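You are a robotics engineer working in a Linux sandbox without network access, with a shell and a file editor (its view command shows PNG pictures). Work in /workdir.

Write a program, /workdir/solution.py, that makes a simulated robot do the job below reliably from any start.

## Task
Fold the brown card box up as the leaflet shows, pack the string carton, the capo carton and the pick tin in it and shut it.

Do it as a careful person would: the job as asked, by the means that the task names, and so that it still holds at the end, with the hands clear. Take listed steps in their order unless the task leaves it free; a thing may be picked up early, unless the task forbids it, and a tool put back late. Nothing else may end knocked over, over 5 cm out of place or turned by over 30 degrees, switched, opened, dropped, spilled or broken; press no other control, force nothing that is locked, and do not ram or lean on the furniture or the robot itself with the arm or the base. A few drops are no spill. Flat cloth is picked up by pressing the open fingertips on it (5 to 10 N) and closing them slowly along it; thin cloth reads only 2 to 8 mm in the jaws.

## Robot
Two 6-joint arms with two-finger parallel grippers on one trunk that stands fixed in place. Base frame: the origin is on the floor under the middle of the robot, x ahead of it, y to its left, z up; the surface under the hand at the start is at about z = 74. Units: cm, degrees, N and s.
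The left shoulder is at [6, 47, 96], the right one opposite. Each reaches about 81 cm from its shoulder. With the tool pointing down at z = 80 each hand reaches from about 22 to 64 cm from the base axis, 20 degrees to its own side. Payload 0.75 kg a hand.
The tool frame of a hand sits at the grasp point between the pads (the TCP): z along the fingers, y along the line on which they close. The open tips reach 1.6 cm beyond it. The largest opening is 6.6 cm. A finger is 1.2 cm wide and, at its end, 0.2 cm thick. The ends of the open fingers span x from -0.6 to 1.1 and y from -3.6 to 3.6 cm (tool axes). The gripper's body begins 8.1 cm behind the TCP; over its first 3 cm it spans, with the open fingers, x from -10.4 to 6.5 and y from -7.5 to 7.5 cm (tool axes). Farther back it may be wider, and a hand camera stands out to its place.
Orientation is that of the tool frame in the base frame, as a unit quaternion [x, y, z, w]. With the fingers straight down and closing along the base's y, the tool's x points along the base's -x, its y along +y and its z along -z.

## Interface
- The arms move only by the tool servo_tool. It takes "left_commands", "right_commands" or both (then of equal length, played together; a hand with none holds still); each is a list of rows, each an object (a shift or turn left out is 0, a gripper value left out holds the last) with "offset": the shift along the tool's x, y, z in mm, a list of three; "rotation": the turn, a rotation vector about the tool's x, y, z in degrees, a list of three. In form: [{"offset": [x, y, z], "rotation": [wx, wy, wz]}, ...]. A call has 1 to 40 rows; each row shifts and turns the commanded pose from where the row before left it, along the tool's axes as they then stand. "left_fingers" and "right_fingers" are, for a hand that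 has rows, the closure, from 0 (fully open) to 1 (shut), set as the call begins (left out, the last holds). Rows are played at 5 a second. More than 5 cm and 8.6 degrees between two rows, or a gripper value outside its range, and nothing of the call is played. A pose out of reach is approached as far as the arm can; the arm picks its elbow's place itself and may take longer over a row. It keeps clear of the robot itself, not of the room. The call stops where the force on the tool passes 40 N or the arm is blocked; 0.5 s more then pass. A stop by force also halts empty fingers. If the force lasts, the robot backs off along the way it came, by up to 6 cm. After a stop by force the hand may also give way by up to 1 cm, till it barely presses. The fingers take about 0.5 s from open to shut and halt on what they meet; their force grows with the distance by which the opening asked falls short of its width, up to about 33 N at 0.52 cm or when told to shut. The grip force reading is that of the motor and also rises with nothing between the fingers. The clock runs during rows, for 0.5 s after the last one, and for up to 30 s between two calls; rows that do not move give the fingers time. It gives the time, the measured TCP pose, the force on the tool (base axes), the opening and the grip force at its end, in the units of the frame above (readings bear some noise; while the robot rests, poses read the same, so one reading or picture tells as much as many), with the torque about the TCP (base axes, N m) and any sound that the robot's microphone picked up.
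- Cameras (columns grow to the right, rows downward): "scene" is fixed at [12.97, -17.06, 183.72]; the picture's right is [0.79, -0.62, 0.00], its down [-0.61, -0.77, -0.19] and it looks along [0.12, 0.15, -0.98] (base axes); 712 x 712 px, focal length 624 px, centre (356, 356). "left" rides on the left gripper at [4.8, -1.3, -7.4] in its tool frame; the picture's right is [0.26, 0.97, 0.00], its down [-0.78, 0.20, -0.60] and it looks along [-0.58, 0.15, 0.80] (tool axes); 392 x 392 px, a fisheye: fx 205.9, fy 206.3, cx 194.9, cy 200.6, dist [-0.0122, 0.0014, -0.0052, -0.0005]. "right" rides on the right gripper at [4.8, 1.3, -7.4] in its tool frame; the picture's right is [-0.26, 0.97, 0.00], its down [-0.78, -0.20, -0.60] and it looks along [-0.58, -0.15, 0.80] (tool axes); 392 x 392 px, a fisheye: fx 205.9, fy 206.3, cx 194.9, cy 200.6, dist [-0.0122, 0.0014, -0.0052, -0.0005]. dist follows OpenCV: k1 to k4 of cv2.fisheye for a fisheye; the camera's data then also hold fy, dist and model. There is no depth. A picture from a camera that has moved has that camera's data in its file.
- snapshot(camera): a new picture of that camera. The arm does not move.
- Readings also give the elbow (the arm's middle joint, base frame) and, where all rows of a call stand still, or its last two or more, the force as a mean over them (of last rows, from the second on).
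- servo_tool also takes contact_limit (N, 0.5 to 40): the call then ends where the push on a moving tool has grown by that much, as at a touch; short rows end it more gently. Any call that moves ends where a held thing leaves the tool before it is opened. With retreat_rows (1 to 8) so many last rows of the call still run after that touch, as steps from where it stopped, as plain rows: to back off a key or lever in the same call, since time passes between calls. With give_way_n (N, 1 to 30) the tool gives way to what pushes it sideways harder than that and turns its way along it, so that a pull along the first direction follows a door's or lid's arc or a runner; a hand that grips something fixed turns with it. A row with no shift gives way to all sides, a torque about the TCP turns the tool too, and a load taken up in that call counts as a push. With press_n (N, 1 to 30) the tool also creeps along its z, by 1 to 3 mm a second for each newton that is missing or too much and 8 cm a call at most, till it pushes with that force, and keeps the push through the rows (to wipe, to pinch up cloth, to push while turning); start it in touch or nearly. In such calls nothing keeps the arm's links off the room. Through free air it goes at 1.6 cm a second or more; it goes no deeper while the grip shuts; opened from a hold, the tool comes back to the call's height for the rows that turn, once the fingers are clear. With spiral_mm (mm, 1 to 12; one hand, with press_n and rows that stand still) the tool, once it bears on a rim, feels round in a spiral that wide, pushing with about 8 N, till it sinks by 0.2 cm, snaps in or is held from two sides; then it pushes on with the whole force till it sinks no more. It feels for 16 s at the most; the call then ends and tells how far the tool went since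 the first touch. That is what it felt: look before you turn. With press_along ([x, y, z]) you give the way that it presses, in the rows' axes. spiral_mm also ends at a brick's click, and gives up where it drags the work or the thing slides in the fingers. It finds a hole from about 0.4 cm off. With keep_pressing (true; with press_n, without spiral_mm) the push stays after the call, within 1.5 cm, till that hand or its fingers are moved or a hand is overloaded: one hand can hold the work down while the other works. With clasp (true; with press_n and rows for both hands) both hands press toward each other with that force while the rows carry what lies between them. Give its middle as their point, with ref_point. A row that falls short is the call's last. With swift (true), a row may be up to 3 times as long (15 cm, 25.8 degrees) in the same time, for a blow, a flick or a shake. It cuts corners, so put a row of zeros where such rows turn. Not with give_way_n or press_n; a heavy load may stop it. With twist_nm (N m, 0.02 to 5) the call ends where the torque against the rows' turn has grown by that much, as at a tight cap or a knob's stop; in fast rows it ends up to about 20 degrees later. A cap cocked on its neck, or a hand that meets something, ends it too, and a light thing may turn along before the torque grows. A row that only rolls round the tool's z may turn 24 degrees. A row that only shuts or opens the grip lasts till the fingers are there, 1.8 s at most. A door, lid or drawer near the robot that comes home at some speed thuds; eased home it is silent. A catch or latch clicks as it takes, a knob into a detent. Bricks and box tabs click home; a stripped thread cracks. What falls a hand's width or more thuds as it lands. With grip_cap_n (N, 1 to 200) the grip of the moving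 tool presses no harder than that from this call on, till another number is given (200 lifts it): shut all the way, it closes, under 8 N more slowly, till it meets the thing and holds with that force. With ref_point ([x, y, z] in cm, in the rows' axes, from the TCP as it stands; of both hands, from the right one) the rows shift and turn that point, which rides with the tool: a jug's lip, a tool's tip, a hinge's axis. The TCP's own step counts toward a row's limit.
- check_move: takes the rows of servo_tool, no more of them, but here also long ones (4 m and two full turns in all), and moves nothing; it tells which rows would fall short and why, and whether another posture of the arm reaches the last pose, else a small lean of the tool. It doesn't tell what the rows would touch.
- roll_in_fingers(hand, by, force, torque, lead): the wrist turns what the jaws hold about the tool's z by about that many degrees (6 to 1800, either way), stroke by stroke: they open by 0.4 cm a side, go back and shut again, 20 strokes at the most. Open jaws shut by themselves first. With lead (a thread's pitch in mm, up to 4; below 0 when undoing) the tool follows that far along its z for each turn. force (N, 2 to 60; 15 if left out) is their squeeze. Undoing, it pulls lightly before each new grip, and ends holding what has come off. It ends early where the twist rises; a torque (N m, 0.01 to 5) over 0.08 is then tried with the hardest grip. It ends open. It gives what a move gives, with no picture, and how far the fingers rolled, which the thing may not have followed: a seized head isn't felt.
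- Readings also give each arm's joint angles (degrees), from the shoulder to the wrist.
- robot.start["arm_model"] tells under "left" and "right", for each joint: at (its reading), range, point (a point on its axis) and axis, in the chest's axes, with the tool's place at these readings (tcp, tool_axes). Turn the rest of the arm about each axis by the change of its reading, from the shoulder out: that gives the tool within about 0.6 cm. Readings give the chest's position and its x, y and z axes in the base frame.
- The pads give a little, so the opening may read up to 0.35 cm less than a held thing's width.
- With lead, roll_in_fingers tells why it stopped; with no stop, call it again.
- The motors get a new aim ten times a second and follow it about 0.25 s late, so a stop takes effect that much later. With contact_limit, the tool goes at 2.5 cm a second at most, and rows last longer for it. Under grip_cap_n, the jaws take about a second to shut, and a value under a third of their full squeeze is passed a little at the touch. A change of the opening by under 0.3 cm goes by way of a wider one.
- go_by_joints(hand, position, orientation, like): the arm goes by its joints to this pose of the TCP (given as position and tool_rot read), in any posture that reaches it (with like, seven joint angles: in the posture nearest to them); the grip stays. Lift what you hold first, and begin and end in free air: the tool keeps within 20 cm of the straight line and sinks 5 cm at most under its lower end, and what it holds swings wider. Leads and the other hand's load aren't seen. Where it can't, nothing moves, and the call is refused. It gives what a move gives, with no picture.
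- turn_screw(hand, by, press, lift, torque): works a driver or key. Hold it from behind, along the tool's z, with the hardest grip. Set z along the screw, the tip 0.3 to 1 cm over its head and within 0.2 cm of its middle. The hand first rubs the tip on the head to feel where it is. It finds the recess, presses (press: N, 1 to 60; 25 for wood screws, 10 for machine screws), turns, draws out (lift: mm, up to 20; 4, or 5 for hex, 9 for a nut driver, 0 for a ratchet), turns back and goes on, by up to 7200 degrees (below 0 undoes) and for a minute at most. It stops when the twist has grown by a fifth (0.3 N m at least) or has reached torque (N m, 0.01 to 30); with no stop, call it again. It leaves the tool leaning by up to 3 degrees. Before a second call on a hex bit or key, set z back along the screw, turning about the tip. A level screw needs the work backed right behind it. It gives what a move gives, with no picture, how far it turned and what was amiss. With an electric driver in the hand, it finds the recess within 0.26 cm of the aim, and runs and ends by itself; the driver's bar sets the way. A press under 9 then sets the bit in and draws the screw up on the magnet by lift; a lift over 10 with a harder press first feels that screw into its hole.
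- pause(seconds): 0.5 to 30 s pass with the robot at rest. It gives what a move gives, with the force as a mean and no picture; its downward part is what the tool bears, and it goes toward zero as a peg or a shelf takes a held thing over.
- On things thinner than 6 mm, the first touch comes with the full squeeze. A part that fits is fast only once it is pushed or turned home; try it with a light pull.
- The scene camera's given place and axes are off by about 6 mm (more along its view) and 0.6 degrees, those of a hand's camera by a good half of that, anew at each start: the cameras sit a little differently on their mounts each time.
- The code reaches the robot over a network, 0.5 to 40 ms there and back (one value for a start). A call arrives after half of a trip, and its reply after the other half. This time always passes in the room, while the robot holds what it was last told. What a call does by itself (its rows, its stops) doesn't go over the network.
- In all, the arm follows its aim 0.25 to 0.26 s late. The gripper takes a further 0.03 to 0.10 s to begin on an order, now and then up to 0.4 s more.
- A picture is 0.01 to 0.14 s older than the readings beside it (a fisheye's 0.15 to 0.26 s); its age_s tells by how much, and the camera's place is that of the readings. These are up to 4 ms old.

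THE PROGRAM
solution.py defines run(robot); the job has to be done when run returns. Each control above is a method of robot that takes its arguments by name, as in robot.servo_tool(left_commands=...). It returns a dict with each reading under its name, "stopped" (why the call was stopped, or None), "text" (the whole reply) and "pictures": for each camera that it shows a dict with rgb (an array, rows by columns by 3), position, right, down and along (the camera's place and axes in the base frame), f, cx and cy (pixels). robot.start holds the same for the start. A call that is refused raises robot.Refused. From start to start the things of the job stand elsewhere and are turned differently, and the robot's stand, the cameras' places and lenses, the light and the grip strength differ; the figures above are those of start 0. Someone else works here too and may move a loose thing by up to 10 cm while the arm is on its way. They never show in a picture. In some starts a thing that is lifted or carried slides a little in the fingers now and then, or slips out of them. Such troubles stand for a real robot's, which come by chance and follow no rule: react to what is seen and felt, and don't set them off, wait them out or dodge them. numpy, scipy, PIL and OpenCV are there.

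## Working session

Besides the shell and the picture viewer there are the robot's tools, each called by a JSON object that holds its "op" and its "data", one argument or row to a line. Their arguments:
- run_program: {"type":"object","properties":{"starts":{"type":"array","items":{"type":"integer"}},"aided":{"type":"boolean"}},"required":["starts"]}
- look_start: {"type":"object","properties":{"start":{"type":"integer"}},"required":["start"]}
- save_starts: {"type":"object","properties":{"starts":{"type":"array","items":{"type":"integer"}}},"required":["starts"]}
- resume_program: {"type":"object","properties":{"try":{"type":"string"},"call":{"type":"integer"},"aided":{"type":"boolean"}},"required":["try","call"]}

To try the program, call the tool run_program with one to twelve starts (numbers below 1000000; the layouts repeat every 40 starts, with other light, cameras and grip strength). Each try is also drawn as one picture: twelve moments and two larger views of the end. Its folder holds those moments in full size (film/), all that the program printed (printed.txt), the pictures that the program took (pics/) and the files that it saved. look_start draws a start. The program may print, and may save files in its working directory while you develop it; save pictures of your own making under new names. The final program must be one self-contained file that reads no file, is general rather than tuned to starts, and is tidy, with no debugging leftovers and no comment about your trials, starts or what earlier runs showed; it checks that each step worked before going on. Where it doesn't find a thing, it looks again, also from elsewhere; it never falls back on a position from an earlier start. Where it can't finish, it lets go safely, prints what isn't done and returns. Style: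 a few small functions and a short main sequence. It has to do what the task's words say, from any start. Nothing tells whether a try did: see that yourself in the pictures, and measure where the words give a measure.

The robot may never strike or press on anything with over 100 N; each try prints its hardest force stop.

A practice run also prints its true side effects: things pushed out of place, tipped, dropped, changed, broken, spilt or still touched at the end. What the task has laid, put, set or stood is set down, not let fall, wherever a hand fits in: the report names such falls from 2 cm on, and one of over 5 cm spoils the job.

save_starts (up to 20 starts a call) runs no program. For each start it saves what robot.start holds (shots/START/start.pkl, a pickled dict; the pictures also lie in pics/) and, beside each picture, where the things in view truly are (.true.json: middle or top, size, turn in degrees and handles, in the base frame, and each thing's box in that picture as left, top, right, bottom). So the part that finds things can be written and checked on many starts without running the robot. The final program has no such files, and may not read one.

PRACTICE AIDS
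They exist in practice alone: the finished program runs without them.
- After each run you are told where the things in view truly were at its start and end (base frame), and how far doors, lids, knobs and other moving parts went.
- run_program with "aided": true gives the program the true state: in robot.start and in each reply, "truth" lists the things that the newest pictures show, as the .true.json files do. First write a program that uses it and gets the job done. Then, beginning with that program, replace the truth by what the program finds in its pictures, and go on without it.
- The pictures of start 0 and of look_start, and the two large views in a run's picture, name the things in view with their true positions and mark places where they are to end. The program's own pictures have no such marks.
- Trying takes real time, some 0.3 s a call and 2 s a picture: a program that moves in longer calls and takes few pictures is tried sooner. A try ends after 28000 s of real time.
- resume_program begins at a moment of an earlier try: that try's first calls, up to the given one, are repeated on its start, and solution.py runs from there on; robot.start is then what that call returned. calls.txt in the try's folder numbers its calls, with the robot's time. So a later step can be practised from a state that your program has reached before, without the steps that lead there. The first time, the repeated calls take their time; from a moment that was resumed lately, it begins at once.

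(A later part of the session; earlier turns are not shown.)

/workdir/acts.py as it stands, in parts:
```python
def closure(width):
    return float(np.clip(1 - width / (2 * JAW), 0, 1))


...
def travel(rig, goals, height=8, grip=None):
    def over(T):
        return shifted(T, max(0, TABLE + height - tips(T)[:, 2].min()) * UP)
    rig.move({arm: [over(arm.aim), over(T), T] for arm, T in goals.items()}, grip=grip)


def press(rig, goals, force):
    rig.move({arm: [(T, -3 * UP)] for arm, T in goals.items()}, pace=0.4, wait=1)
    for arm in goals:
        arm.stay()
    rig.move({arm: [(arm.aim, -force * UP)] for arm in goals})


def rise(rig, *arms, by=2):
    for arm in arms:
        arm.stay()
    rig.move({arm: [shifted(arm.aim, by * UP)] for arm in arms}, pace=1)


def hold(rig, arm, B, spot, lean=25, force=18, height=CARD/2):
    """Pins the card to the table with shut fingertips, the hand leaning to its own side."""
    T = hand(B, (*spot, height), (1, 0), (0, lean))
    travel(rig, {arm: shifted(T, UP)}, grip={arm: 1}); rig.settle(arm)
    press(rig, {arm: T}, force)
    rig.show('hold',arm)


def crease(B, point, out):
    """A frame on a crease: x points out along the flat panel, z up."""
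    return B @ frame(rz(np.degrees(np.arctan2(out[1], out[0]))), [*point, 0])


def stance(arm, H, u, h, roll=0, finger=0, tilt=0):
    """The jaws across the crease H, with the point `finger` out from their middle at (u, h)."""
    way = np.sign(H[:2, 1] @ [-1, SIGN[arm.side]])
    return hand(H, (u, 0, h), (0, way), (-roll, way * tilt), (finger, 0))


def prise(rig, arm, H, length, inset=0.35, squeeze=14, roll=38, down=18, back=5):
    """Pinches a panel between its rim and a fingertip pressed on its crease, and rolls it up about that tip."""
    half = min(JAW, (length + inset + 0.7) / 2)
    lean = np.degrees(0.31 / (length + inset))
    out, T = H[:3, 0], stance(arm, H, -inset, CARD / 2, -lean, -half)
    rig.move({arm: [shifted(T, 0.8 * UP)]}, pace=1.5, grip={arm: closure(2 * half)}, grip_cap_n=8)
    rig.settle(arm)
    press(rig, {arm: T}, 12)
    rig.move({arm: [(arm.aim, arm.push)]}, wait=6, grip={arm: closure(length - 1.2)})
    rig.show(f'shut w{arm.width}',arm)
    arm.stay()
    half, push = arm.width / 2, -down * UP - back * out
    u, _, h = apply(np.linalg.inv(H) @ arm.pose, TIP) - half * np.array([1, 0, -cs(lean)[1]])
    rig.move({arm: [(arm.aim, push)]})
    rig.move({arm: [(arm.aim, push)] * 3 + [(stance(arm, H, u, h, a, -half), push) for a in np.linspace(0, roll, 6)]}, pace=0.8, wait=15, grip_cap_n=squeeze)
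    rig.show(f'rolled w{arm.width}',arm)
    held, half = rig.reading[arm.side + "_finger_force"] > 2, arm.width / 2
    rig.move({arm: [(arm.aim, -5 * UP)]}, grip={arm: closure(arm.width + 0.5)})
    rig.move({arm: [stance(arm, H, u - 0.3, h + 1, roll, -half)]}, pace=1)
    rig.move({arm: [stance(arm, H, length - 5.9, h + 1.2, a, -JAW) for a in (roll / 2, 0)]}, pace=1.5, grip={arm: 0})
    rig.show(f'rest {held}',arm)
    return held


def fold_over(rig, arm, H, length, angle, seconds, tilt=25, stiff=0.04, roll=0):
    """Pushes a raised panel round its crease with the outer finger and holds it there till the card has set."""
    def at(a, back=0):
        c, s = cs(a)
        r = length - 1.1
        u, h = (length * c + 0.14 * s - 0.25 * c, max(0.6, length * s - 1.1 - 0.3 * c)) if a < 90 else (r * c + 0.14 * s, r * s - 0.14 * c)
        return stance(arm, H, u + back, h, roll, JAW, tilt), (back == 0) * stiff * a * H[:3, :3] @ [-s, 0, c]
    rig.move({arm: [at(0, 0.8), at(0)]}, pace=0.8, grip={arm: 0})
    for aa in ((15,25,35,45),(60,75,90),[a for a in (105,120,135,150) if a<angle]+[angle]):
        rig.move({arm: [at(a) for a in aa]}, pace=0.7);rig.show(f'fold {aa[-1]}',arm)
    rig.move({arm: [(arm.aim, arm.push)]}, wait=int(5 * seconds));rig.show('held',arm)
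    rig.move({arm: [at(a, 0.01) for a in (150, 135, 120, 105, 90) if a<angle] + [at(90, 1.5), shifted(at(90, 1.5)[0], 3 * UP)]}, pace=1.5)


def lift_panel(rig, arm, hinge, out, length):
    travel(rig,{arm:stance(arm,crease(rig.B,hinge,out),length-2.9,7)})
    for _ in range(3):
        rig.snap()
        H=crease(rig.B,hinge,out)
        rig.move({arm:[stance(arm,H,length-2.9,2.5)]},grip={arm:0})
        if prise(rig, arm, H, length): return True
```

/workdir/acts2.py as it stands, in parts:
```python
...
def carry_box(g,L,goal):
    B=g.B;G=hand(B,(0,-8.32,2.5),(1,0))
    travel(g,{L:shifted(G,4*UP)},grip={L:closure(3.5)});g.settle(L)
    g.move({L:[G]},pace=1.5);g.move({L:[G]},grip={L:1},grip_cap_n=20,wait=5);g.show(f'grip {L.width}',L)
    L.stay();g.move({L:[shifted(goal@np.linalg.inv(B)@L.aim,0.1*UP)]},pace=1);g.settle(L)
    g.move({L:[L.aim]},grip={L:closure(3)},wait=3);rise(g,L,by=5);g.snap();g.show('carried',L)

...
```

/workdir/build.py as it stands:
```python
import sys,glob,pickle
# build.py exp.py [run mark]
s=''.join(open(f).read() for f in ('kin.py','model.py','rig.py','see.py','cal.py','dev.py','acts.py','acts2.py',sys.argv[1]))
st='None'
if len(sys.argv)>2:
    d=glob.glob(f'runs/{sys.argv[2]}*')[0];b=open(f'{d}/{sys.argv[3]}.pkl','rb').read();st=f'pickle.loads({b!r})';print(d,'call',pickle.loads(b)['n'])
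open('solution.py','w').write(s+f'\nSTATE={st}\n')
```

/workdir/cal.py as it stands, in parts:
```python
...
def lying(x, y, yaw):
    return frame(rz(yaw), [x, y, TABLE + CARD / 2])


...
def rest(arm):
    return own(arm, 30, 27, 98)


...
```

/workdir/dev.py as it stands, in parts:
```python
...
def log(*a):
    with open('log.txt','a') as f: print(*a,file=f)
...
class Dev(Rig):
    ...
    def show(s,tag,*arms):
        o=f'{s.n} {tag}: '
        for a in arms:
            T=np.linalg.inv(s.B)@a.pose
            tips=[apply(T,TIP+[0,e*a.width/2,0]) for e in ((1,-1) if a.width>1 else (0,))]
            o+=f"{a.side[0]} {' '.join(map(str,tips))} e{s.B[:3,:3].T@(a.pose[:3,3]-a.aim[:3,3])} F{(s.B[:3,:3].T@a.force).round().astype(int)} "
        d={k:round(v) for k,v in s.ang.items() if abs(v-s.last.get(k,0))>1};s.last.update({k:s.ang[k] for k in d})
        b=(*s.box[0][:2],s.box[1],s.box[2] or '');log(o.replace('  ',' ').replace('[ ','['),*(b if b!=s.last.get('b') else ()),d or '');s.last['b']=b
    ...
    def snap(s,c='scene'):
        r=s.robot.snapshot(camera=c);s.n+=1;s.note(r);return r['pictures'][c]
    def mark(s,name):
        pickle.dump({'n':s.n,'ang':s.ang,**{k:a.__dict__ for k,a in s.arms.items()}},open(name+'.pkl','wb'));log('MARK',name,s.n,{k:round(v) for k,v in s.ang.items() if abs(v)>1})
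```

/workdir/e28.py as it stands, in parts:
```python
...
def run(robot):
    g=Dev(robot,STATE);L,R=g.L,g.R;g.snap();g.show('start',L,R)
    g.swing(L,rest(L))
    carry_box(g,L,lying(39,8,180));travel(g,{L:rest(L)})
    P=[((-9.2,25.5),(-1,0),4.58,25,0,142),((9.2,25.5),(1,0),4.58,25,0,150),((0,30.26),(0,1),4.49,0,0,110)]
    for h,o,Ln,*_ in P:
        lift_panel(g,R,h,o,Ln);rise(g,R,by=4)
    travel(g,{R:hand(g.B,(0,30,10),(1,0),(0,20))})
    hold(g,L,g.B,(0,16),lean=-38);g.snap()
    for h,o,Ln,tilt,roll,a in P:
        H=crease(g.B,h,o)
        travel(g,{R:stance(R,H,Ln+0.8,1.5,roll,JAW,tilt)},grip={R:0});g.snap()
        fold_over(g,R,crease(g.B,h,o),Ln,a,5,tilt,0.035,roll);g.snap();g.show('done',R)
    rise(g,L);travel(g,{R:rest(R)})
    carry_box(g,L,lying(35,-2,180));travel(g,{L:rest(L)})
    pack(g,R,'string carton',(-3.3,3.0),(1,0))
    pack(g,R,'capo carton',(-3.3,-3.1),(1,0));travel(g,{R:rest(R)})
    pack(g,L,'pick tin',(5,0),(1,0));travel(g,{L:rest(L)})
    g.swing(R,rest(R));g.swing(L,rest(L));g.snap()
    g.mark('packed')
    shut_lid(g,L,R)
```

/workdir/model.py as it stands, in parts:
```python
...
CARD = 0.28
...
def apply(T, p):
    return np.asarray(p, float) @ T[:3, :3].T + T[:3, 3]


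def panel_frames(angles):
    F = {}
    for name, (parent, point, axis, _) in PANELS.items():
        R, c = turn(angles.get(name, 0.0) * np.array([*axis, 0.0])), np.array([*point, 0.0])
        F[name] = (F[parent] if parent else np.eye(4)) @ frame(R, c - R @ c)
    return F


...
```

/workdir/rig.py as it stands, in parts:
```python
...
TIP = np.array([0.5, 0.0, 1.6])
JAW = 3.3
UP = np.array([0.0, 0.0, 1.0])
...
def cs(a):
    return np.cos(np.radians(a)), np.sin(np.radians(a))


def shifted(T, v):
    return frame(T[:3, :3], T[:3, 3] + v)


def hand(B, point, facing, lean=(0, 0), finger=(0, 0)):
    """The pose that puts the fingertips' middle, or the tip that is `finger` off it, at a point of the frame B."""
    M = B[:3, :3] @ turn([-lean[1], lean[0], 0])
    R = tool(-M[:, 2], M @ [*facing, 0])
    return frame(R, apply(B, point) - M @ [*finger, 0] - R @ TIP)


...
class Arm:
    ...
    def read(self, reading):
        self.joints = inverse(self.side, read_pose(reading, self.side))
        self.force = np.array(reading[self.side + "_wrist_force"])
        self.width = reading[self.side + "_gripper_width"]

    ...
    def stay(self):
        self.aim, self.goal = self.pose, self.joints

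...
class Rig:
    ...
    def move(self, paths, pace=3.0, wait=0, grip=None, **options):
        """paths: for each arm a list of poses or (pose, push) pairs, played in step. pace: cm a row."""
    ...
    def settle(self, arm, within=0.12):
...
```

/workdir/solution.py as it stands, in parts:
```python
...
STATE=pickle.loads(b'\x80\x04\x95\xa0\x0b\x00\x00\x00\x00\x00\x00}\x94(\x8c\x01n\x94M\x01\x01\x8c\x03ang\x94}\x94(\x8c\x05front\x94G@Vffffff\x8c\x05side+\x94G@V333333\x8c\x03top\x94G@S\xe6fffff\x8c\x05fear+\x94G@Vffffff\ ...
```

```bash
cd /workdir && python3 - <<'E'
s=open('acts.py').read()
a=s.index('def prise');b=s.index('def fold_over')
s=s[:a]+'''def prise(rig, arm, H, length, squeeze=14, roll=36, down=18, back=5):
    """Pinches a panel between its rim and a fingertip pressed behind its crease, and rolls it up about that tip."""
    inset = min(0.9, JAW - length / 2)
    half = min(JAW, (length + inset + 0.7) / 2)
    lean = np.degrees(0.17 / (length + inset))
    out, T = H[:3, 0], stance(arm, H, -inset, CARD / 2, -lean, -half)
    rig.move({arm: [shifted(T, 0.8 * UP)]}, pace=1.5, grip={arm: closure(2 * half)}, grip_cap_n=8)
    rig.settle(arm)
    press(rig, {arm: T}, 12)
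    rig.show(f'down w{arm.width}',arm)
    rig.move({arm: [(arm.aim, arm.push)]}, wait=5, grip={arm: closure(length)})
    rig.show(f'shut w{arm.width} f{rig.reading[arm.side + "_finger_force"]}',arm)
    arm.stay()
    half, push = arm.width / 2, -down * UP - back * out
    u, _, h = apply(np.linalg.inv(H) @ arm.pose, TIP) - half * np.array([1, 0, -cs(lean)[1]])
    rig.move({arm: [(stance(arm, H, u, h, -1.8 * lean, -half), push)]}, wait=1)
    rig.show(f'set w{arm.width}',arm)
    rig.move({arm: [(arm.aim, push)] * 3 + [(stance(arm, H, u, h, a, -half), push) for a in np.linspace(0, roll, 6)]},
             pace=0.8, wait=15, grip={arm: closure(length - 0.55)}, grip_cap_n=squeeze)
    rig.show(f'rolled w{arm.width} f{rig.reading[arm.side + "_finger_force"]}',arm)
    held, half = rig.reading[arm.side + "_finger_force"] > 2, arm.width / 2
    rig.move({arm: [(arm.aim, -5 * UP)]}, grip={arm: closure(arm.width + 0.5)})
    rig.move({arm: [stance(arm, H, u - 0.3, h + 1, roll, -half)]}, pace=1)
    rig.move({arm: [stance(arm, H, length - 5.9, h + 1.2, a, -JAW) for a in (roll / 2, 0)]}, pace=1.5, grip={arm: 0})
    rig.show(f'rest {held}',arm)
    return held


'''+s[b:]
open('acts.py','w').write(s)
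s=open('e28.py').read()
a=s.index("    carry_box(g,L,lying(39,8,180))");b=s.index("    carry_box(g,L,lying(35,-2")
s=s[:a]+'''    for x,P in ((37,[((-9.2,25.5),(-1,0),4.58,25,0,144)]),(40,[((9.2,25.5),(1,0),4.58,25,0,150),((0,30.26),(0,1),4.49,0,0,110)])):
        carry_box(g,L,lying(x,8,180));travel(g,{L:rest(L)})
        for h,o,Ln,*_ in P:
            lift_panel(g,R,h,o,Ln);rise(g,R,by=4)
        travel(g,{R:hand(g.B,(0,30,10),(1,0),(0,20))})
        hold(g,L,g.B,(0,16),lean=-38);g.snap()
        for h,o,Ln,tilt,roll,a in P:
            H=crease(g.B,h,o)
            travel(g,{R:stance(R,H,Ln+0.8,1.5,roll,JAW,tilt)},grip={R:0});g.snap()
            fold_over(g,R,crease(g.B,h,o),Ln,a,5,tilt,0.035,roll);g.snap();g.show('done',R)
        rise(g,L);travel(g,{R:rest(R)});g.snap()
'''+s[b:]
s=s.replace("    g.mark('packed')\n","    g.mark('packed')\n    if min(g.ang['wing+'],g.ang['wing-'])<85: return\n")
open('e28.py','w').write(s)
E
python3 build.py e28.py 039 front
```

```text
runs/039_start32 call 257
```

{"op": "resume_program", "data": {
  "try": "039_start32",
  "call": 257,
  "aided": true
}}

```text
start 32: the program ran to its end; ended at 962 s after 269 calls; force stops 0; side effects: none; picture: runs/046_start32/film.png
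truly, at the start (base frame, cm): brown card box middle [35.5, 6.3, 74.1], turned 168.0 degrees; string carton middle [36.6, -40.9, 74.8], turned -72.0 degrees; brown card box inside top [35.5, 6.1, 74.3], turned 168.0 degrees; capo carton middle [50.9, -27.3, 74.8], turned -43.0 degrees; pick tin middle [30.6, 34.7, 74.8], turned -61.0 degrees; brown card box front wall middle [37.8, 17.4, 74.1], turned to -0.0 degrees (shut 90.0, open 0.0); brown card box right side middle [23.5, 8.8, 74.1], turned to 0.0 degrees (shut 90.0, open 0.0); brown card box wall top middle [38.4, 20.3, 74.1], turned to -0.0 degrees (shut 90.0, open 0.0); brown card box right front ear middle [25.8, 19.8, 74.1], turned to -0.0 degrees (shut 90.0, open 0.0); brown card box back wall middle [33.2, -4.8, 74.1], turned to -0.0 degrees (shut 90.0, open 0.0); brown card box left side middle [47.6, 3.8, 74.1], turned to 0.0 degrees (shut 90.0, open 0.0); brown card box inner wall middle [39.0, 23.2, 74.1], turned to -0.0 degrees (shut 90.0, open 0.0); brown card box lid middle [31.0, -15.4, 74.1], turned to 0.0 degrees (shut 90.0, open 0.0); brown card box left front ear middle [49.8, 14.8, 74.1], turned to -0.0 degrees (shut 90.0, open 0.0); brown card box right lid wing middle [19.9, -13.5, 74.1], turned to 0.0 degrees (shut 90.0, open 0.0); brown card box right back ear middle [21.2, -2.3, 74.1], turned to 0.0 degrees (shut 90.0, open 0.0)
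truly, at the end (base frame, cm): brown card box middle [35.2, -0.8, 74.1], turned 180.0 degrees; brown card box inside top [35.2, -1.0, 74.3], turned 180.0 degrees; capo carton middle [38.5, 1.9, 75.1], turned 0.0 degrees; pick tin middle [30.6, -1.1, 75.1], turned -62.0 degrees; brown card box lid flap middle [35.1, -10.6, 95.9], turned to 48.4 degrees (shut 90.0, open 0.0); brown card box lid middle [35.1, -12.6, 86.3], turned to 42.4 degrees (shut 90.0, open 0.0); brown card box right lid wing middle [25.8, -10.5, 86.6], turned to 87.3 degrees (shut 90.0, open 0.0); brown card box left lid wing middle [44.4, -10.6, 86.6], turned to 87.4 degrees (shut 90.0, open 0.0); brown card box wall top middle [35.2, 7.5, 79.5], turned to 75.2 degrees (shut 90.0, open 0.0); brown card box back wall middle [35.1, -11.2, 76.2], turned to 49.6 degrees (shut 90.0, open 0.0); brown card box right back ear middle [28.4, -9.1, 76.9], turned to 90.0 degrees (shut 90.0, open 0.0); brown card box right front ear middle [28.5, 7.6, 76.9], turned to 89.6 degrees (shut 90.0, open 0.0); brown card box front wall middle [35.2, 7.9, 76.8], turned to 89.7 degrees (shut 90.0, open 0.0); brown card box inner wall middle [35.2, 7.2, 77.0], turned to 103.8 degrees (shut 90.0, open 0.0); brown card box left back ear middle [41.9, -9.2, 76.9], turned to 89.9 degrees (shut 90.0, open 0.0); brown card box right side middle [25.5, -0.8, 76.8], turned to 88.6 degrees (shut 90.0, open 0.0)
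truly, parts that move: brown card box front wall turns from 90 (shut) to 0 (open) degrees: -0 at the start, -0 to 90.5 on the way, 89.7 at the end; brown card box right side turns from 90 (shut) to 0 (open) degrees: 0 at the start, 0 to 88.8 on the way, 88.6 at the end; brown card box wall top turns from 90 (shut) to 0 (open) degrees: -0 at the start, -0 to 79.2 on the way, 75.2 at the end; brown card box right front ear turns from 90 (shut) to 0 (open) degrees: -0 at the start, -0 to 90.1 on the way, 89.6 at the end; brown card box back wall turns from 90 (shut) to 0 (open) degrees: -0 at the start, -0.2 to 90.5 on the way, 49.6 at the end; brown card box left side turns from 90 (shut) to 0 (open) degrees: 0 at the start, 0 to 88.7 on the way, 88.6 at the end; brown card box inner wall turns from 90 (shut) to 0 (open) degrees: -0 at the start, -0 to 104.1 on the way, 103.8 at the end; brown card box lid turns from 90 (shut) to 0 (open) degrees: 0 at the start, -0.5 to 73 on the way, 42.4 at the end
```

```bash
cd /workdir && ./L | grep -E "down w|shut|set w|rolled|rest|held|done|!|MARK" | head -32; ./L | tail -17
```

```text
280 down w6.17: r [-8.18 25.65 0.08] [-14.35 25.72 -0.13] e[0.02 0.01 -0.03] F[1 2 16]  
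281 shut w5.54 f6.8: r [-8.18 25.64 0.07] [-13.72 25.73 -0.18] e[0.31 0.01 -0.06] F[0 -1 18]  
282 set w5.27: r [-8.44 25.63 0.08] [-13.7  25.68 -0.2 ] e[-0.12 0.15 0.06] F[2 5 21]  
283 rolled w3.8 f0.1: r [-8.74 25.66 0.21] [-11.83 25.66  2.42] e[0.27 0.11 -0.34] F[-8 -3 11]  37.0 8.1 179.0  {'wing-': 9}
286 rest False: r [-8.62 25.61 1.41] [-15.2  25.52  1.4 ] e[-0.19 0.17 0.17] F[8 4 3]  36.9 8.1 179.0  
292 down w6.21: r [-8.54 25.5  0.09] [-14.74 25.49 -0.07] e[-0.03 -0.  -0.05] F[2 1 17]  
293 shut w4.93 f7.4: r [-8.52 25.56 0.06] [-13.45 25.57 -0.14] e[0.35 -0.1 -0.1 ] F[1 1 20]  37.0 8.2 179.0  
294 set w4.93: r [-8.51 25.54 0.07] [-13.43 25.55 -0.21] e[0.01 -0.12 0.03] F[3 5 22]  
295 rolled w4.23 f4.7: r [-9.2 25.38 0.22] [-12.64 25.39  2.68] e[0.08 -0.12 -0.02] F[-8 -3 13]  37.1 8.3 178.0  {'wing-': 48}
298 rest True: r [-8.91 25.39 1.24] [-15.51 25.14  1.28] e[-0.03 -0.01 0.03] F[7 5 3]  36.8 8.3 177.0  {'wing-': 23}
314 held: r [0.51 25.72 1.93] [-6.1 25.69 1.91] e[0.26 0.19 -0.23] F[-4 -1 4]  {'wing-': 151}
316 done: r [-4.16 25.63 6.37] [-10.77 25.61  6.38] e[-0.02 0.11 -0.11] F[-1 0 -5]  {'wing-': 87}
337 down w6.16: r [14.56 25.75 -0.09] [8.4 25.75 0.11] e[0.03 0.  -0.03] F[1 1 16]  
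338 shut w5.22 f7.7: r [13.77 25.77 -0.12] [8.55 25.77 0.08] e[-0.28 0.03 -0.06] F[-2 0 13]  39.9 7.8 179.0  
339 set w5.22: r [13.74 25.79 -0.18] [8.53 25.79 0.08] e[-0.03 0.27 0.02] F[4 3 27]  
340 rolled w3.7 f0.1: r [12.36 25.82 2.42] [9.37 25.83 0.25] e[-0.04 0.26 -0.27] F[8 3 17]  40.0 7.9 -180.0  {'wing+': 12}
343 rest False: r [15.18 25.38 1.21] [8.59 25.48 1.18] e[0.06 -0.07 -0.07] F[-5 -4 -4]  40.1 8.0 -179.0  
348 down w6.17: r [14.65 25.74 -0.12] [8.48 25.73 0.1 ] e[0.02 -0.  -0.05] F[-1 -2 17]  
349 shut w5.0 f7.9: r [13.5 25.76 -0.11] [8.5 25.72 0.09] e[-0.28 0.05 -0.05] F[-3 0 14]  40.0 7.9 -180.0  
350 set w5.0: r [13.47 25.79 -0.17] [8.48 25.74 0.08] e[-0.03 0.28 0.02] F[3 2 23]  
351 rolled w4.15 f2.0: r [12.55 25.86 2.65] [9.2 25.87 0.21] e[-0.05 0.3 -0.12] F[8 4 19]  40.1 8.1 -179.0  {'wing+': 50}
354 rest False: r [14.95 25.38 1.4 ] [8.36 25.46 1.39] e[0.07 -0.15 0.12] F[-5 -4 -4]  40.2 8.2 -179.0  {'wing+': 24}
362 down w6.11: r [14.43 25.45 -0.14] [8.32 25.4  0.1 ] e[-0.02 -0.01 -0.04] F[0 -2 16]  
363 shut w4.71 f3.3: r [13.04 25.45 -0.14] [8.34 25.39 0.08] e[-0.44 0.02 -0.05] F[-1 1 14]  40.1 8.1 -179.0  
364 set w4.74: r [13.03 25.47 -0.19] [8.3 25.41 0.07] e[-0.02 -0.02 0.02] F[4 3 24]  
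365 rolled w4.51 f10.9: r [12.35 25.48 2.88] [8.73 25.42 0.19] e[0.19 -0.02 0.09] F[11 4 25]  40.2 8.1 -179.0  {'wing+': 47}
368 rest True: r [14.87 25.41 1.23] [8.28 25.44 1.22] e[-0.06 -0.2 -0.02] F[-4 -5 -4]  40.5 8.4 -178.0  {'wing+': 32}
377 down w6.01: r [-0.16 29.25 0.07] [-0.14 35.25 -0.16] e[-0.07 -0.06 -0.07] F[7 5 19]  
378 shut w5.36 f7.9: r [-0.01 29.3  0.06] [0.03 34.65 -0.17] e[-0.09 -0.33 -0.07] F[1 1 17]  
379 set w4.74: r [0.06 29.85 0.11] [0.07 34.58 -0.17] e[-0.11 0.25 0.1 ] F[-6 4 16]  
380 rolled w4.22 f5.4: r [-0.2 30.21 0.22] [-0.18 33.64 2.69] e[-0.13 0.17 -0.15] F[1 9 20]  40.6 8.7 -179.0  {'flap': 39}
383 rest True: r [0.17 29.25 1.15] [0.15 35.88 1.14] e[0.05 -0.18 -0.08] F[-5 -5 -5]  40.6 9.0 -179.0  {'flap': 17}
496 half: r [-0.57 4.6  8.88] e[-0.56 0.39 0.26] F[4 7 4]  {'back': 90, 'lid': 48, 'bear-': 90}
499 left off: l [0.01 -13.59  9.03] e[-0.08 0.2  0.03] F[-2 2 3] r [-0.46 4.6  8.95] e[-0.55 0.19 0.32] F[3 5 4]  34.9 -1.9 180.0  
MARK half 499 {'front': 90, 'side+': 89, 'top': 75, 'fear+': 90, 'back': 90, 'side-': 89, 'inner': 104, 'lid': 48, 'fear-': 90, 'wing+': 87, 'bear+': 90, 'flap': 60, 'wing-': 87, 'bear-': 90}
501 low: r [-0.57 3.74 7.77] e[-0.56 0.3  0.52] F[2 6 5]  34.8 -1.8 180.0  {'lid': 64}
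503 flap (-11, 8.6): l [0.07 -10.87  8.52] e[-0.03 -0.18 -0.08] F[4 -5 3] r [-0.48 3.72 7.75] e[-0.56 0.28 0.5 ] F[2 5 5]  34.9 -1.8 180.0  
505 flap (-9, 8.2): l [-0.  -9.08 7.96] e[-0.09 -0.38 -0.23] F[6 -8 2] r [-0.49 3.69 7.77] e[-0.57 0.25 0.51] F[3 7 7]  {'flap': 67}
507 flap (-7.6, 7.8): l [-0.09 -7.91 7.29] e[-0.18 -0.7 -0.49] F[6 -8 2] r [-0.49 3.76 7.82] e[-0.57 0.23 0.56] F[3 8 7]  34.9 -1.7 180.0  {'lid': 63, 'flap': 86}
509 flap (-6.9, 7.6): l [-0.12 -7.06 7.03] e[-0.21 -0.66 -0.55] F[5 -8 1] r [-0.51 3.84 7.85] e[-0.59 0.21 0.59] F[3 7 9]  34.9 -1.6 180.0  {'flap': 97}
511 in: l [-0.07 -6.86 6.05] e[-0.31 -0.55 -0.54] F[2 -3 1] r [-0.52 3.71 7.6 ] e[-0.81 0.09 1.14] F[5 9 12]  35.1 -1.3 -180.0  {'lid': 66, 'flap': 102}
513 off: l [-0.  -10.22  8.02] e[-0.22 -0.02 0.02] F[-5 3 -6] r [-0.5  3.62 7.41] e[-0.79 0.01 0.94] F[2 6 9]  {'lid': 68, 'flap': 47}
515 push (90, 87, 6): r [-0.47 3.48 7.27] e[-0.88 0.04 1.32] F[5 10 14]  35.2 -1.3 -180.0  {'lid': 70, 'flap': 43}
517 push (90, 91, 6, 3): r [-0.56 3.42 7.06] e[-0.93 -0.09 1.52] F[8 12 20]  35.2 -1.2 180.0  {'lid': 72, 'flap': 35}
519 push (90, 91, 6, 8): r [-0.47 3.39 7.04] e[-0.96 -0.12 1.5 ] F[3 9 22]  35.3 -1.2 180.0  
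522 held: r [-0.55 3.41 6.96] e[-1.03 -0.1  1.42] F[3 6 19]  {'lid': 73, 'flap': 31}
524 free: r [-0.51 3.93 13.08] e[0.16 0.13 0.11] F[1 -1 -5]  35.2 -0.8 180.0  {'back': 74, 'lid': 54, 'flap': 48}
526 end:  {'back': 50, 'lid': 42}
{'front': 89.7, 'side+': 88.6, 'top': 75.2, 'fear+': 89.6, 'back': 49.6, 'side-': 88.6, 'inner': 103.8, 'lid': 42.4, 'fear-': 89.6, 'wing+': 87.3, 'bear+': 90.0, 'flap': 48.4, 'wing-': 87.4, 'bear-': 89.9}
```

```bash
cd /workdir && cat > e29.py <<'E'
def run(robot):
    g=Dev(robot,STATE);L,R=g.L,g.R;g.snap();g.show('start',L,R)
    B=g.B
    def at(l,d,f=0): return hand(B,apply(panel_frames({'back':90,'lid':l})['lid'],(0,13.96+d,-0.3)),(1,0),(0,50)),-f*UP
    def left(l,a,r,off=0): 
        F=panel_frames({'back':90,'lid':l,'flap':a})['flap']
        return hand(B,apply(F,(0,30.26+r,-0.25-off)),(1,0),(0,-55)),B[:3,:3]@F[:3,2]*(2.5 if off==0 else 0)
    g.move({R:[at(55,8),at(62,10.5),at(70,12.5,1.5)],L:[hand(B,(0,-14,9),(1,0),(0,-55))]},pace=1);g.snap();g.show('low',R)
    for p in ((60,3,1.5),(60,3),(80,3),(100,2.8),(115,2.7)):
        g.move({L:[left(69,*p)]},pace=1);g.snap();g.show(f'flap {p}',L,R)
    for l,a,r in ((75,112,2.5),(81,108,1.7)):
        g.move({R:[at(l,12.5,2)],L:[left(l,a,r)]},pace=0.7);g.snap();g.show('in',L,R)
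    g.move({L:[hand(B,(0,-11,8),(1,0),(0,-55))]},pace=1);g.snap();g.show('off',L,R)
    for w in ((85,12.5,2),(90,12.5,3),(91,12.5,6)):
        g.move({R:[at(*w)]},pace=0.5);g.snap();g.show(f'push {w}',R)
    g.move({R:[(R.aim,R.push)]},wait=40);g.snap();g.show('held',R)
    rise(g,R,by=6);g.snap();g.show('free',R);g.move({L:[rest(L)],R:[rest(R)]},wait=30);g.snap();g.show('end');log(g.ang)
    robot.pause(seconds=30);g.snap();log(g.ang)
E
python3 build.py e29.py 046 half
```

```text
runs/046_start32 call 499
```

{"op": "resume_program", "data": {
  "try": "046_start32",
  "call": 499,
  "aided": true
}}

```text
start 32: the program ran to its end; ended at 1002 s after 35 calls; force stops 0; side effects: none; picture: runs/047_start32/film.png
truly, at the start (base frame, cm): brown card box middle [35.5, 6.3, 74.1], turned 168.0 degrees; string carton middle [36.6, -40.9, 74.8], turned -72.0 degrees; brown card box inside top [35.5, 6.1, 74.3], turned 168.0 degrees; capo carton middle [50.9, -27.3, 74.8], turned -43.0 degrees; pick tin middle [30.6, 34.7, 74.8], turned -61.0 degrees; brown card box front wall middle [37.8, 17.4, 74.1], turned to -0.0 degrees (shut 90.0, open 0.0); brown card box right side middle [23.5, 8.8, 74.1], turned to 0.0 degrees (shut 90.0, open 0.0); brown card box wall top middle [38.4, 20.3, 74.1], turned to -0.0 degrees (shut 90.0, open 0.0); brown card box right front ear middle [25.8, 19.8, 74.1], turned to -0.0 degrees (shut 90.0, open 0.0); brown card box back wall middle [33.2, -4.8, 74.1], turned to -0.0 degrees (shut 90.0, open 0.0); brown card box left side middle [47.6, 3.8, 74.1], turned to 0.0 degrees (shut 90.0, open 0.0); brown card box inner wall middle [39.0, 23.2, 74.1], turned to -0.0 degrees (shut 90.0, open 0.0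); brown card box lid middle [31.0, -15.4, 74.1], turned to 0.0 degrees (shut 90.0, open 0.0); brown card box left front ear middle [49.8, 14.8, 74.1], turned to -0.0 degrees (shut 90.0, open 0.0); brown card box right lid wing middle [19.9, -13.5, 74.1], turned to 0.0 degrees (shut 90.0, open 0.0); brown card box right back ear middle [21.2, -2.3, 74.1], turned to 0.0 degrees (shut 90.0, open 0.0)
truly, at the end (base frame, cm): brown card box middle [35.1, 5.9, 74.1], turned -180.0 degrees; brown card box inside top [35.1, 5.7, 74.3], turned -180.0 degrees; capo carton middle [38.2, 8.8, 75.1], turned 1.0 degrees; pick tin middle [30.5, 5.8, 75.1], turned -62.0 degrees; brown card box lid flap middle [35.1, -7.3, 96.6], turned to 2.1 degrees (shut 90.0, open 0.0); brown card box wall top middle [35.1, 14.2, 79.5], turned to 75.3 degrees (shut 90.0, open 0.0); brown card box lid middle [35.1, -6.8, 86.2], turned to 38.9 degrees (shut 90.0, open 0.0); brown card box right lid wing middle [25.9, -4.8, 86.7], turned to 89.6 degrees (shut 90.0, open 0.0); brown card box right front ear middle [28.3, 14.2, 76.9], turned to 89.6 degrees (shut 90.0, open 0.0); brown card box front wall middle [35.1, 14.5, 76.8], turned to 89.7 degrees (shut 90.0, open 0.0); brown card box inner wall middle [35.1, 13.8, 77.0], turned to 103.7 degrees (shut 90.0, open 0.0); brown card box left lid wing middle [44.4, -4.7, 86.7], turned to 87.9 degrees (shut 90.0, open 0.0); brown card box right side middle [25.4, 5.8, 76.8], turned to 88.6 degrees (shut 90.0, open 0.0); brown card box back wall middle [35.1, -4.6, 76.1], turned to 48.0 degrees (shut 90.0, open 0.0); brown card box right back ear middle [28.3, -2.5, 76.9], turned to 89.0 degrees (shut 90.0, open 0.0); brown card box left side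 middle [44.8, 5.9, 76.8], turned to 88.6 degrees (shut 90.0, open 0.0)
truly, parts that move: brown card box front wall turns from 90 (shut) to 0 (open) degrees: -0 at the start, -0 to 90.5 on the way, 89.7 at the end; brown card box right side turns from 90 (shut) to 0 (open) degrees: 0 at the start, 0 to 88.8 on the way, 88.6 at the end; brown card box wall top turns from 90 (shut) to 0 (open) degrees: -0 at the start, -0 to 79.2 on the way, 75.3 at the end; brown card box right front ear turns from 90 (shut) to 0 (open) degrees: -0 at the start, -0 to 90.2 on the way, 89.6 at the end; brown card box back wall turns from 90 (shut) to 0 (open) degrees: -0 at the start, -0.2 to 90.5 on the way, 48 at the end; brown card box left side turns from 90 (shut) to 0 (open) degrees: 0 at the start, 0 to 88.7 on the way, 88.6 at the end; brown card box inner wall turns from 90 (shut) to 0 (open) degrees: -0 at the start, -0 to 103.9 on the way, 103.7 at the end; brown card box lid turns from 90 (shut) to 0 (open) degrees: 0 at the start, -0.5 to 69.3 on the way, 38.9 at the end
```

```bash
cd /workdir && ./L
```

```text
500 start: l [-0.43 -13.69  9.03] e[-0.08 0.2  0.03] F[-2 2 3] r [-0.58 4.51 8.95] e[-0.54 0.2  0.32] F[3 5 4]  34.7 -2.0 -180.0  {'front': 90, 'side+': 89, 'top': 75, 'fear+': 90, 'back': 90, 'side-': 89, 'inner': 104, 
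502 low: r [-0.66 4.84 9.87] e[-0.48 0.34 -0. ] F[4 7 3]  34.5 5.5 180.0  {'lid': 39}
504 flap (60, 3, 1.5): l [-0.19 -2.64 10.64] e[-0.1 -0.14 0.01] F[2 -2 -2] r [-0.67 4.81 9.86] e[-0.49 0.31 -0.01] F[5 6 2]  
506 flap (60, 3): l [0.08 -1.6  9.25] e[0.17 -0.04 -0.21] F[4 -5 3] r [-0.64 4.76 9.86] e[-0.47 0.26 -0. ] F[4 6 3]  
508 flap (80, 3): l [-0.07 -0.96 8.58] e[0.04 -0.14 -0.12] F[4 -7 4] r [-0.64 4.74 9.86] e[-0.46 0.23 -0. ] F[3 7 4]  {'flap': 70}
510 flap (100, 2.8): l [-0.09 0.15 8.27] e[-0.17 -0.2 -0.18] F[6 -10  2] r [-0.56 4.95 9.95] e[-0.56 0.25 0.08] F[3 7 6]  34.7 5.7 180.0  {'lid': 38, 'flap': 85}
512 flap (115, 2.7): l [-0.18 0.93 8.33] e[-0.33 -0.34 -0.11] F[5 -10  2] r [-0.63 5.16 10.08] e[-0.7  0.26 0.21] F[3 9 7]  34.8 5.9 179.0  {'lid': 36, 'flap': 93}
514 in: l [-0.21 0.78 7.02] e[-0.37 -0.09 0. ] F[-3 -3 0] r [-0.64 4.78 9.86] e[-0.71 0.25 1. ] F[5 11 12]  34.8 5.9 180.0  {'lid': 40, 'flap': 102}
516 in: l [-0.27 0.07 5.98] e[-0.54 -0.51 -0.16] F[-1 -9 2] r [-0.7  4.42 9.54] e[-0.9  0.11 1.94] F[8 14 19]  34.9 6.0 180.0  {'lid': 44}
518 off: l [0.01 -3.05 7.92] e[-0.32 -0.06 -0.09] F[-5 4 -6] r [-0.69 4.2  8.99] e[-0.89 -0.12 1.39] F[0 3 10]  {'lid': 50, 'flap': 44}
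520 push (85, 12.5, 2): r [-0.68 4.1  8.74] e[-0.95 -0.18 2. ] F[7 13 20]  35.0 6.1 179.0  {'lid': 53, 'flap': 36}
522 push (90, 12.5, 3): r [-0.69 3.87 8.38] e[-1.13 -0.33 2.72] F[8 18 23]  35.2 6.1 179.0  {'back': 88, 'lid': 60, 'flap': 15}
524 push (91, 12.5, 6): r [-0.69 3.76 7.72] e[-1.13 -0.44 2.28] F[5 9 21]  {'back': 86, 'lid': 69, 'flap': -24}
527 held: r [-0.71 3.84 7.72] e[-1.15 -0.47 2.29] F[3 8 19]  35.2 6.2 179.0  {'flap': -26}
529 free: r [-0.72 3.44 14.08] e[0.02 -0.11 0.35] F[-1 -1 -4]  35.1 5.9 -180.0  {'back': 84, 'lid': 65, 'flap': 2}
532 end:  {'back': 48, 'lid': 39, 'bear+': 89}
{'front': 89.7, 'side+': 88.6, 'top': 75.3, 'fear+': 89.6, 'back': 48.0, 'side-': 88.6, 'inner': 103.7, 'lid': 38.9, 'fear-': 89.6, 'wing+': 89.6, 'bear+': 89.0, 'flap': 2.1, 'wing-': 87.9, 'bear-': 90.0}
{'front': 89.7, 'side+': 88.6, 'top': 75.3, 'fear+': 89.6, 'back': 48.0, 'side-': 88.6, 'inner': 103.7, 'lid': 38.9, 'fear-': 89.6, 'wing+': 89.6, 'bear+': 89.0, 'flap': 2.1, 'wing-': 87.9, 'bear-': 90.0}
```

```bash
cd /workdir && python3 - <<'E'
s=open('e29.py').read()
a=s.index("    g.move({R:[at(55,8)");b=s.index("    for p in")
s=s[:a]+'''    g.move({L:[hand(B,(0,-11,2.5),(1,0),(0,-55)),hand(B,(0,-9.0,2.5),(1,0),(0,-55))]},pace=1)
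    g.move({R:[at(50,8),at(48,10.5),at(48,12.5)]},pace=1);g.snap();g.show('slid',L,R)
    g.move({R:[at(60,12.5),at(70,12.5,1.5)]},pace=1);g.snap();g.show('low',L,R)
    g.move({L:[hand(B,(0,-13,3.5),(1,0),(0,-55)),hand(B,(0,-13.5,9),(1,0),(0,-55))]});g.snap();g.show('up',L,R)
'''+s[b:]
open('e29.py','w').write(s)
E
python3 build.py e29.py 046 half
```

```text
runs/046_start32 call 499
```

{"op": "resume_program", "data": {
  "try": "046_start32",
  "call": 499,
  "aided": true
}}

```text
start 32: the program ran to its end; ended at 1007 s after 40 calls; force stops 0; side effects: none; picture: runs/048_start32/film.png
truly, at the start (base frame, cm): brown card box middle [35.5, 6.3, 74.1], turned 168.0 degrees; string carton middle [36.6, -40.9, 74.8], turned -72.0 degrees; brown card box inside top [35.5, 6.1, 74.3], turned 168.0 degrees; capo carton middle [50.9, -27.3, 74.8], turned -43.0 degrees; pick tin middle [30.6, 34.7, 74.8], turned -61.0 degrees; brown card box front wall middle [37.8, 17.4, 74.1], turned to -0.0 degrees (shut 90.0, open 0.0); brown card box right side middle [23.5, 8.8, 74.1], turned to 0.0 degrees (shut 90.0, open 0.0); brown card box wall top middle [38.4, 20.3, 74.1], turned to -0.0 degrees (shut 90.0, open 0.0); brown card box right front ear middle [25.8, 19.8, 74.1], turned to -0.0 degrees (shut 90.0, open 0.0); brown card box back wall middle [33.2, -4.8, 74.1], turned to -0.0 degrees (shut 90.0, open 0.0); brown card box left side middle [47.6, 3.8, 74.1], turned to 0.0 degrees (shut 90.0, open 0.0); brown card box inner wall middle [39.0, 23.2, 74.1], turned to -0.0 degrees (shut 90.0, open 0.0); brown card box lid middle [31.0, -15.4, 74.1], turned to 0.0 degrees (shut 90.0, open 0.0); brown card box left front ear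 middle [49.8, 14.8, 74.1], turned to -0.0 degrees (shut 90.0, open 0.0); brown card box right lid wing middle [19.9, -13.5, 74.1], turned to 0.0 degrees (shut 90.0, open 0.0); brown card box right back ear middle [21.2, -2.3, 74.1], turned to 0.0 degrees (shut 90.0, open 0.0)
truly, at the end (base frame, cm): brown card box middle [34.7, -3.7, 74.1], turned -179.0 degrees; string carton middle [38.6, -6.6, 75.1], turned 1.0 degrees; brown card box inside top [34.7, -3.8, 74.3], turned -179.0 degrees; capo carton middle [37.8, -0.4, 75.1], turned 2.0 degrees; pick tin middle [30.2, -3.6, 75.1], turned -61.0 degrees; brown card box lid flap middle [34.8, -9.6, 95.5], turned to 33.8 degrees (shut 90.0, open 0.0); brown card box lid middle [34.9, -13.4, 86.2], turned to 53.7 degrees (shut 90.0, open 0.0); brown card box right lid wing middle [25.7, -11.5, 86.0], turned to 89.6 degrees (shut 90.0, open 0.0); brown card box left lid wing middle [44.2, -11.2, 86.0], turned to 87.9 degrees (shut 90.0, open 0.0); brown card box back wall middle [34.9, -14.0, 76.2], turned to 51.9 degrees (shut 90.0, open 0.0); brown card box right back ear middle [28.1, -12.2, 76.8], turned to 88.6 degrees (shut 90.0, open 0.0); brown card box left back ear middle [41.7, -12.0, 76.8], turned to 88.3 degrees (shut 90.0, open 0.0); brown card box wall top middle [34.6, 4.7, 79.5], turned to 75.2 degrees (shut 90.0, open 0.0); brown card box front wall middle [34.6, 5.0, 76.8], turned to 89.7 degrees (shut 90.0, open 0.0); brown card box right front ear middle [27.8, 4.5, 76.8], turned to 89.6 degrees (shut 90.0, open 0.0); brown card box inner wall middle [34.6, 4.3, 77.0], turned to 103.7 degrees (shut 90.0, open 0.0)
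truly, parts that move: brown card box front wall turns from 90 (shut) to 0 (open) degrees: -0 at the start, -0 to 90.1 on the way, 89.7 at the end; brown card box right side turns from 90 (shut) to 0 (open) degrees: 0 at the start, 0 to 89.1 on the way, 89.1 at the end; brown card box wall top turns from 90 (shut) to 0 (open) degrees: -0 at the start, -0 to 75.3 on the way, 75.2 at the end; brown card box right front ear turns from 90 (shut) to 0 (open) degrees: -0 at the start, -0 to 89.6 on the way, 89.6 at the end; brown card box back wall turns from 90 (shut) to 0 (open) degrees: -0 at the start, -0 to 90.6 on the way, 51.9 at the end; brown card box left side turns from 90 (shut) to 0 (open) degrees: 0 at the start, 0 to 89.1 on the way, 89.1 at the end; brown card box inner wall turns from 90 (shut) to 0 (open) degrees: -0 at the start, -0 to 103.7 on the way, 103.7 at the end; brown card box lid turns from 90 (shut) to 0 (open) degrees: 0 at the start, 0 to 87.5 on the way, 53.7 at the end
```

```bash
cd /workdir && ./L
```

```text
500 start: l [-0.43 -13.69  9.03] e[-0.08 0.2  0.03] F[-2 2 3] r [-0.58 4.51 8.95] e[-0.54 0.2  0.32] F[3 5 4]  34.7 -2.0 -180.0  {'front': 90, 'side+': 89, 'top': 75, 'fear+': 90, 'back': 90, 'side-': 89, 'inner': 104, 
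503 slid: l [0.03 -9.21 2.43] e[-0.11 -0.11 -0.07] F[4 -5 4] r [-0.49 -0.23 14.01] e[-0.58 0.31 0.11] F[0 2 -5]  34.8 -2.1 -180.0  {'lid': 45}
505 low: l [-0.07 -9.16 2.44] e[-0.11 -0.06 -0.06] F[3 -5 3] r [-0.57 -2.98 10.11] e[-0.58 0.13 0.23] F[3 5 4]  34.7 -2.1 -180.0  {'lid': 68}
507 up: l [0.19 -13.54  9.07] e[0.02 0.06 0.07] F[-5 3 -4] r [-0.47 -3.  10.09] e[-0.58 0.1  0.21] F[1 2 4]  34.8 -2.1 -180.0  
509 flap (60, 3, 1.5): l [0.16 -9.99 10.77] e[0.01 0.11 0.14] F[1 -1 -4] r [-0.47 -3.01 10.09] e[-0.58 0.09 0.21] F[1 4 4]  
511 flap (60, 3): l [0.06 -8.91 9.34] e[0.01 0.24 -0.12] F[3 -4 4] r [-0.57 -3.02 10.08] e[-0.58 0.08 0.2 ] F[3 3 4]  34.7 -2.1 -180.0  {'flap': 65}
513 flap (80, 3): l [0.09 -8.36 8.65] e[0.04 0.17 -0.06] F[4 -6 4] r [-0.54 -3.16 10.06] e[-0.54 0.04 0.18] F[2 3 3]  34.7 -2.2 -180.0  {'back': 86, 'lid': 74, 'flap': 73}
515 flap (100, 2.8): l [0.12 -8.  8.3 ] e[0.03 0.15 -0.15] F[5 -6 3] r [-0.46 -3.76 10.05] e[-0.54 0.05 0.17] F[1 3 4]  34.8 -2.8 -179.0  {'flap': 81}
517 flap (115, 2.7): l [-0.04 -7.83 8.46] e[-0.17 -0.01 0.01] F[4 -8 2] r [-0.45 -4.17 10.05] e[-0.55 0.03 0.17] F[2 3 4]  34.8 -3.2 -180.0  {'flap': 84}
519 in: l [-0.03 -8.43 7.27] e[0.05 0.3 0.25] F[-2 1 3] r [-0.46 -4.71 8.89] e[-0.4  0.33 0.06] F[2 5 4]  34.7 -3.7 -179.0  {'lid': 80, 'flap': 72}
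521 in: l [0.19 -8.68 6.34] e[0.26 0.45 0.19] F[0 1 3] r [-0.39 -5.13 7.59] e[-0.32 0.22 0.03] F[2 4 4]  {'back': 88, 'lid': 84, 'flap': 62}
523 off: l [0.  -12.51  8.03] e[0.1 0.19 0.03] F[-4 4 -5] r [-0.39 -5.15 7.57] e[-0.32 0.2  0.01] F[3 5 5]  
525 push (85, 12.5, 2): r [-0.38 -5.37 6.94] e[-0.32 0.11 0.24] F[4 5 6]  {'back': 90, 'flap': 52, 'bear-': 92}
527 push (90, 12.5, 3): r [-0.56 -5.71 6.29] e[-0.49 -0.14 0.66] F[4 5 10]  {'lid': 86, 'flap': 31, 'bear-': 93}
529 push (91, 12.5, 6): r [-0.59 -5.8  6.05] e[-0.52 -0.22 0.64] F[2 5 13]  {'flap': 17}
532 held: r [-0.6 -5.85 6.02] e[-0.53 -0.27 0.61] F[1 4 12]  {'flap': 16}
534 free: r [-0.58 -5.94 12.15] e[0.02 -0.09 0.13] F[0 0 -4]  {'back': 85, 'lid': 71, 'flap': 34, 'bear-': 89}
537 end:  {'back': 52, 'lid': 54, 'bear+': 89}
{'front': 89.7, 'side+': 89.1, 'top': 75.2, 'fear+': 89.6, 'back': 51.9, 'side-': 89.1, 'inner': 103.7, 'lid': 53.7, 'fear-': 89.6, 'wing+': 89.6, 'bear+': 88.6, 'flap': 33.8, 'wing-': 87.9, 'bear-': 88.3}
{'front': 89.7, 'side+': 89.1, 'top': 75.2, 'fear+': 89.6, 'back': 51.9, 'side-': 89.1, 'inner': 103.7, 'lid': 53.7, 'fear-': 89.6, 'wing+': 89.6, 'bear+': 88.6, 'flap': 33.8, 'wing-': 87.9, 'bear-': 88.3}
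```

```bash
cd /workdir && cat > e29.py <<'E'
def run(robot):
    g=Dev(robot,STATE);L,R=g.L,g.R;g.snap();g.show('start',L,R)
    B=g.B
    def corner(y,z=7.0,f=0): return hand(B,(0,y,z),(1,0),(0,42),(0,-2.8)),-f*UP
    def left(y,z,f=0): return hand(B,(0,y,z),(1,0),(0,-55)),B[:3,:3]@[0,f,0]
    g.move({L:[left(-11,2.5),left(-9,2.5)]},pace=1)
    g.move({R:[hand(B,(0,15,9),(1,0),(0,50))]});g.move({R:[corner(14)]},grip={R:closure(5.6)},grip_cap_n=200);g.snap();g.show('back',R)
    g.move({R:[corner(7),corner(4.5,7,1.5)]},pace=1);g.settle(R);g.snap();g.show('low',L,R)
    g.move({L:[left(-13,3.5),left(-13.5,9.2)]});g.snap();g.show('up',L,R)
    for p in ((-9.3,9.2),(-8,8.8,2),(-7,8.5,3),(-6.2,8.4,3)):
        g.move({L:[left(*p)]},pace=1);g.snap();g.show(f'flap {p}',L,R)
    for z,p in ((6.6,(-6.5,7.3,3)),(6.15,(-7.1,6.3,3))):
        g.move({R:[corner(4.4,z,2)],L:[left(*p)]},pace=0.7);g.snap();g.show('in',L,R)
    g.move({L:[left(-11,8)]},pace=1);g.snap();g.show('off',L,R)
    def top(z,f=0): return hand(B,(0,-6,z),(1,0),(0,-35)),-f*UP
    g.move({L:[left(-11,11),top(11)]})
    for z,f in ((7,1),(6,2),(5.45,3),(5.45,7)):
        g.move({L:[top(z,f)]},pace=0.5);g.snap();g.show(f'push {z}',L)
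    g.move({R:[corner(8,9)]},wait=30);g.snap();g.show('held',L)
    rise(g,L,by=6);g.snap();g.show('free',L);g.move({L:[rest(L)],R:[rest(R)]},wait=30);g.snap();g.show('end');log(g.ang)
    robot.pause(seconds=30);g.snap();log(g.ang)
E
python3 build.py e29.py 046 half
```

```text
runs/046_start32 call 499
```

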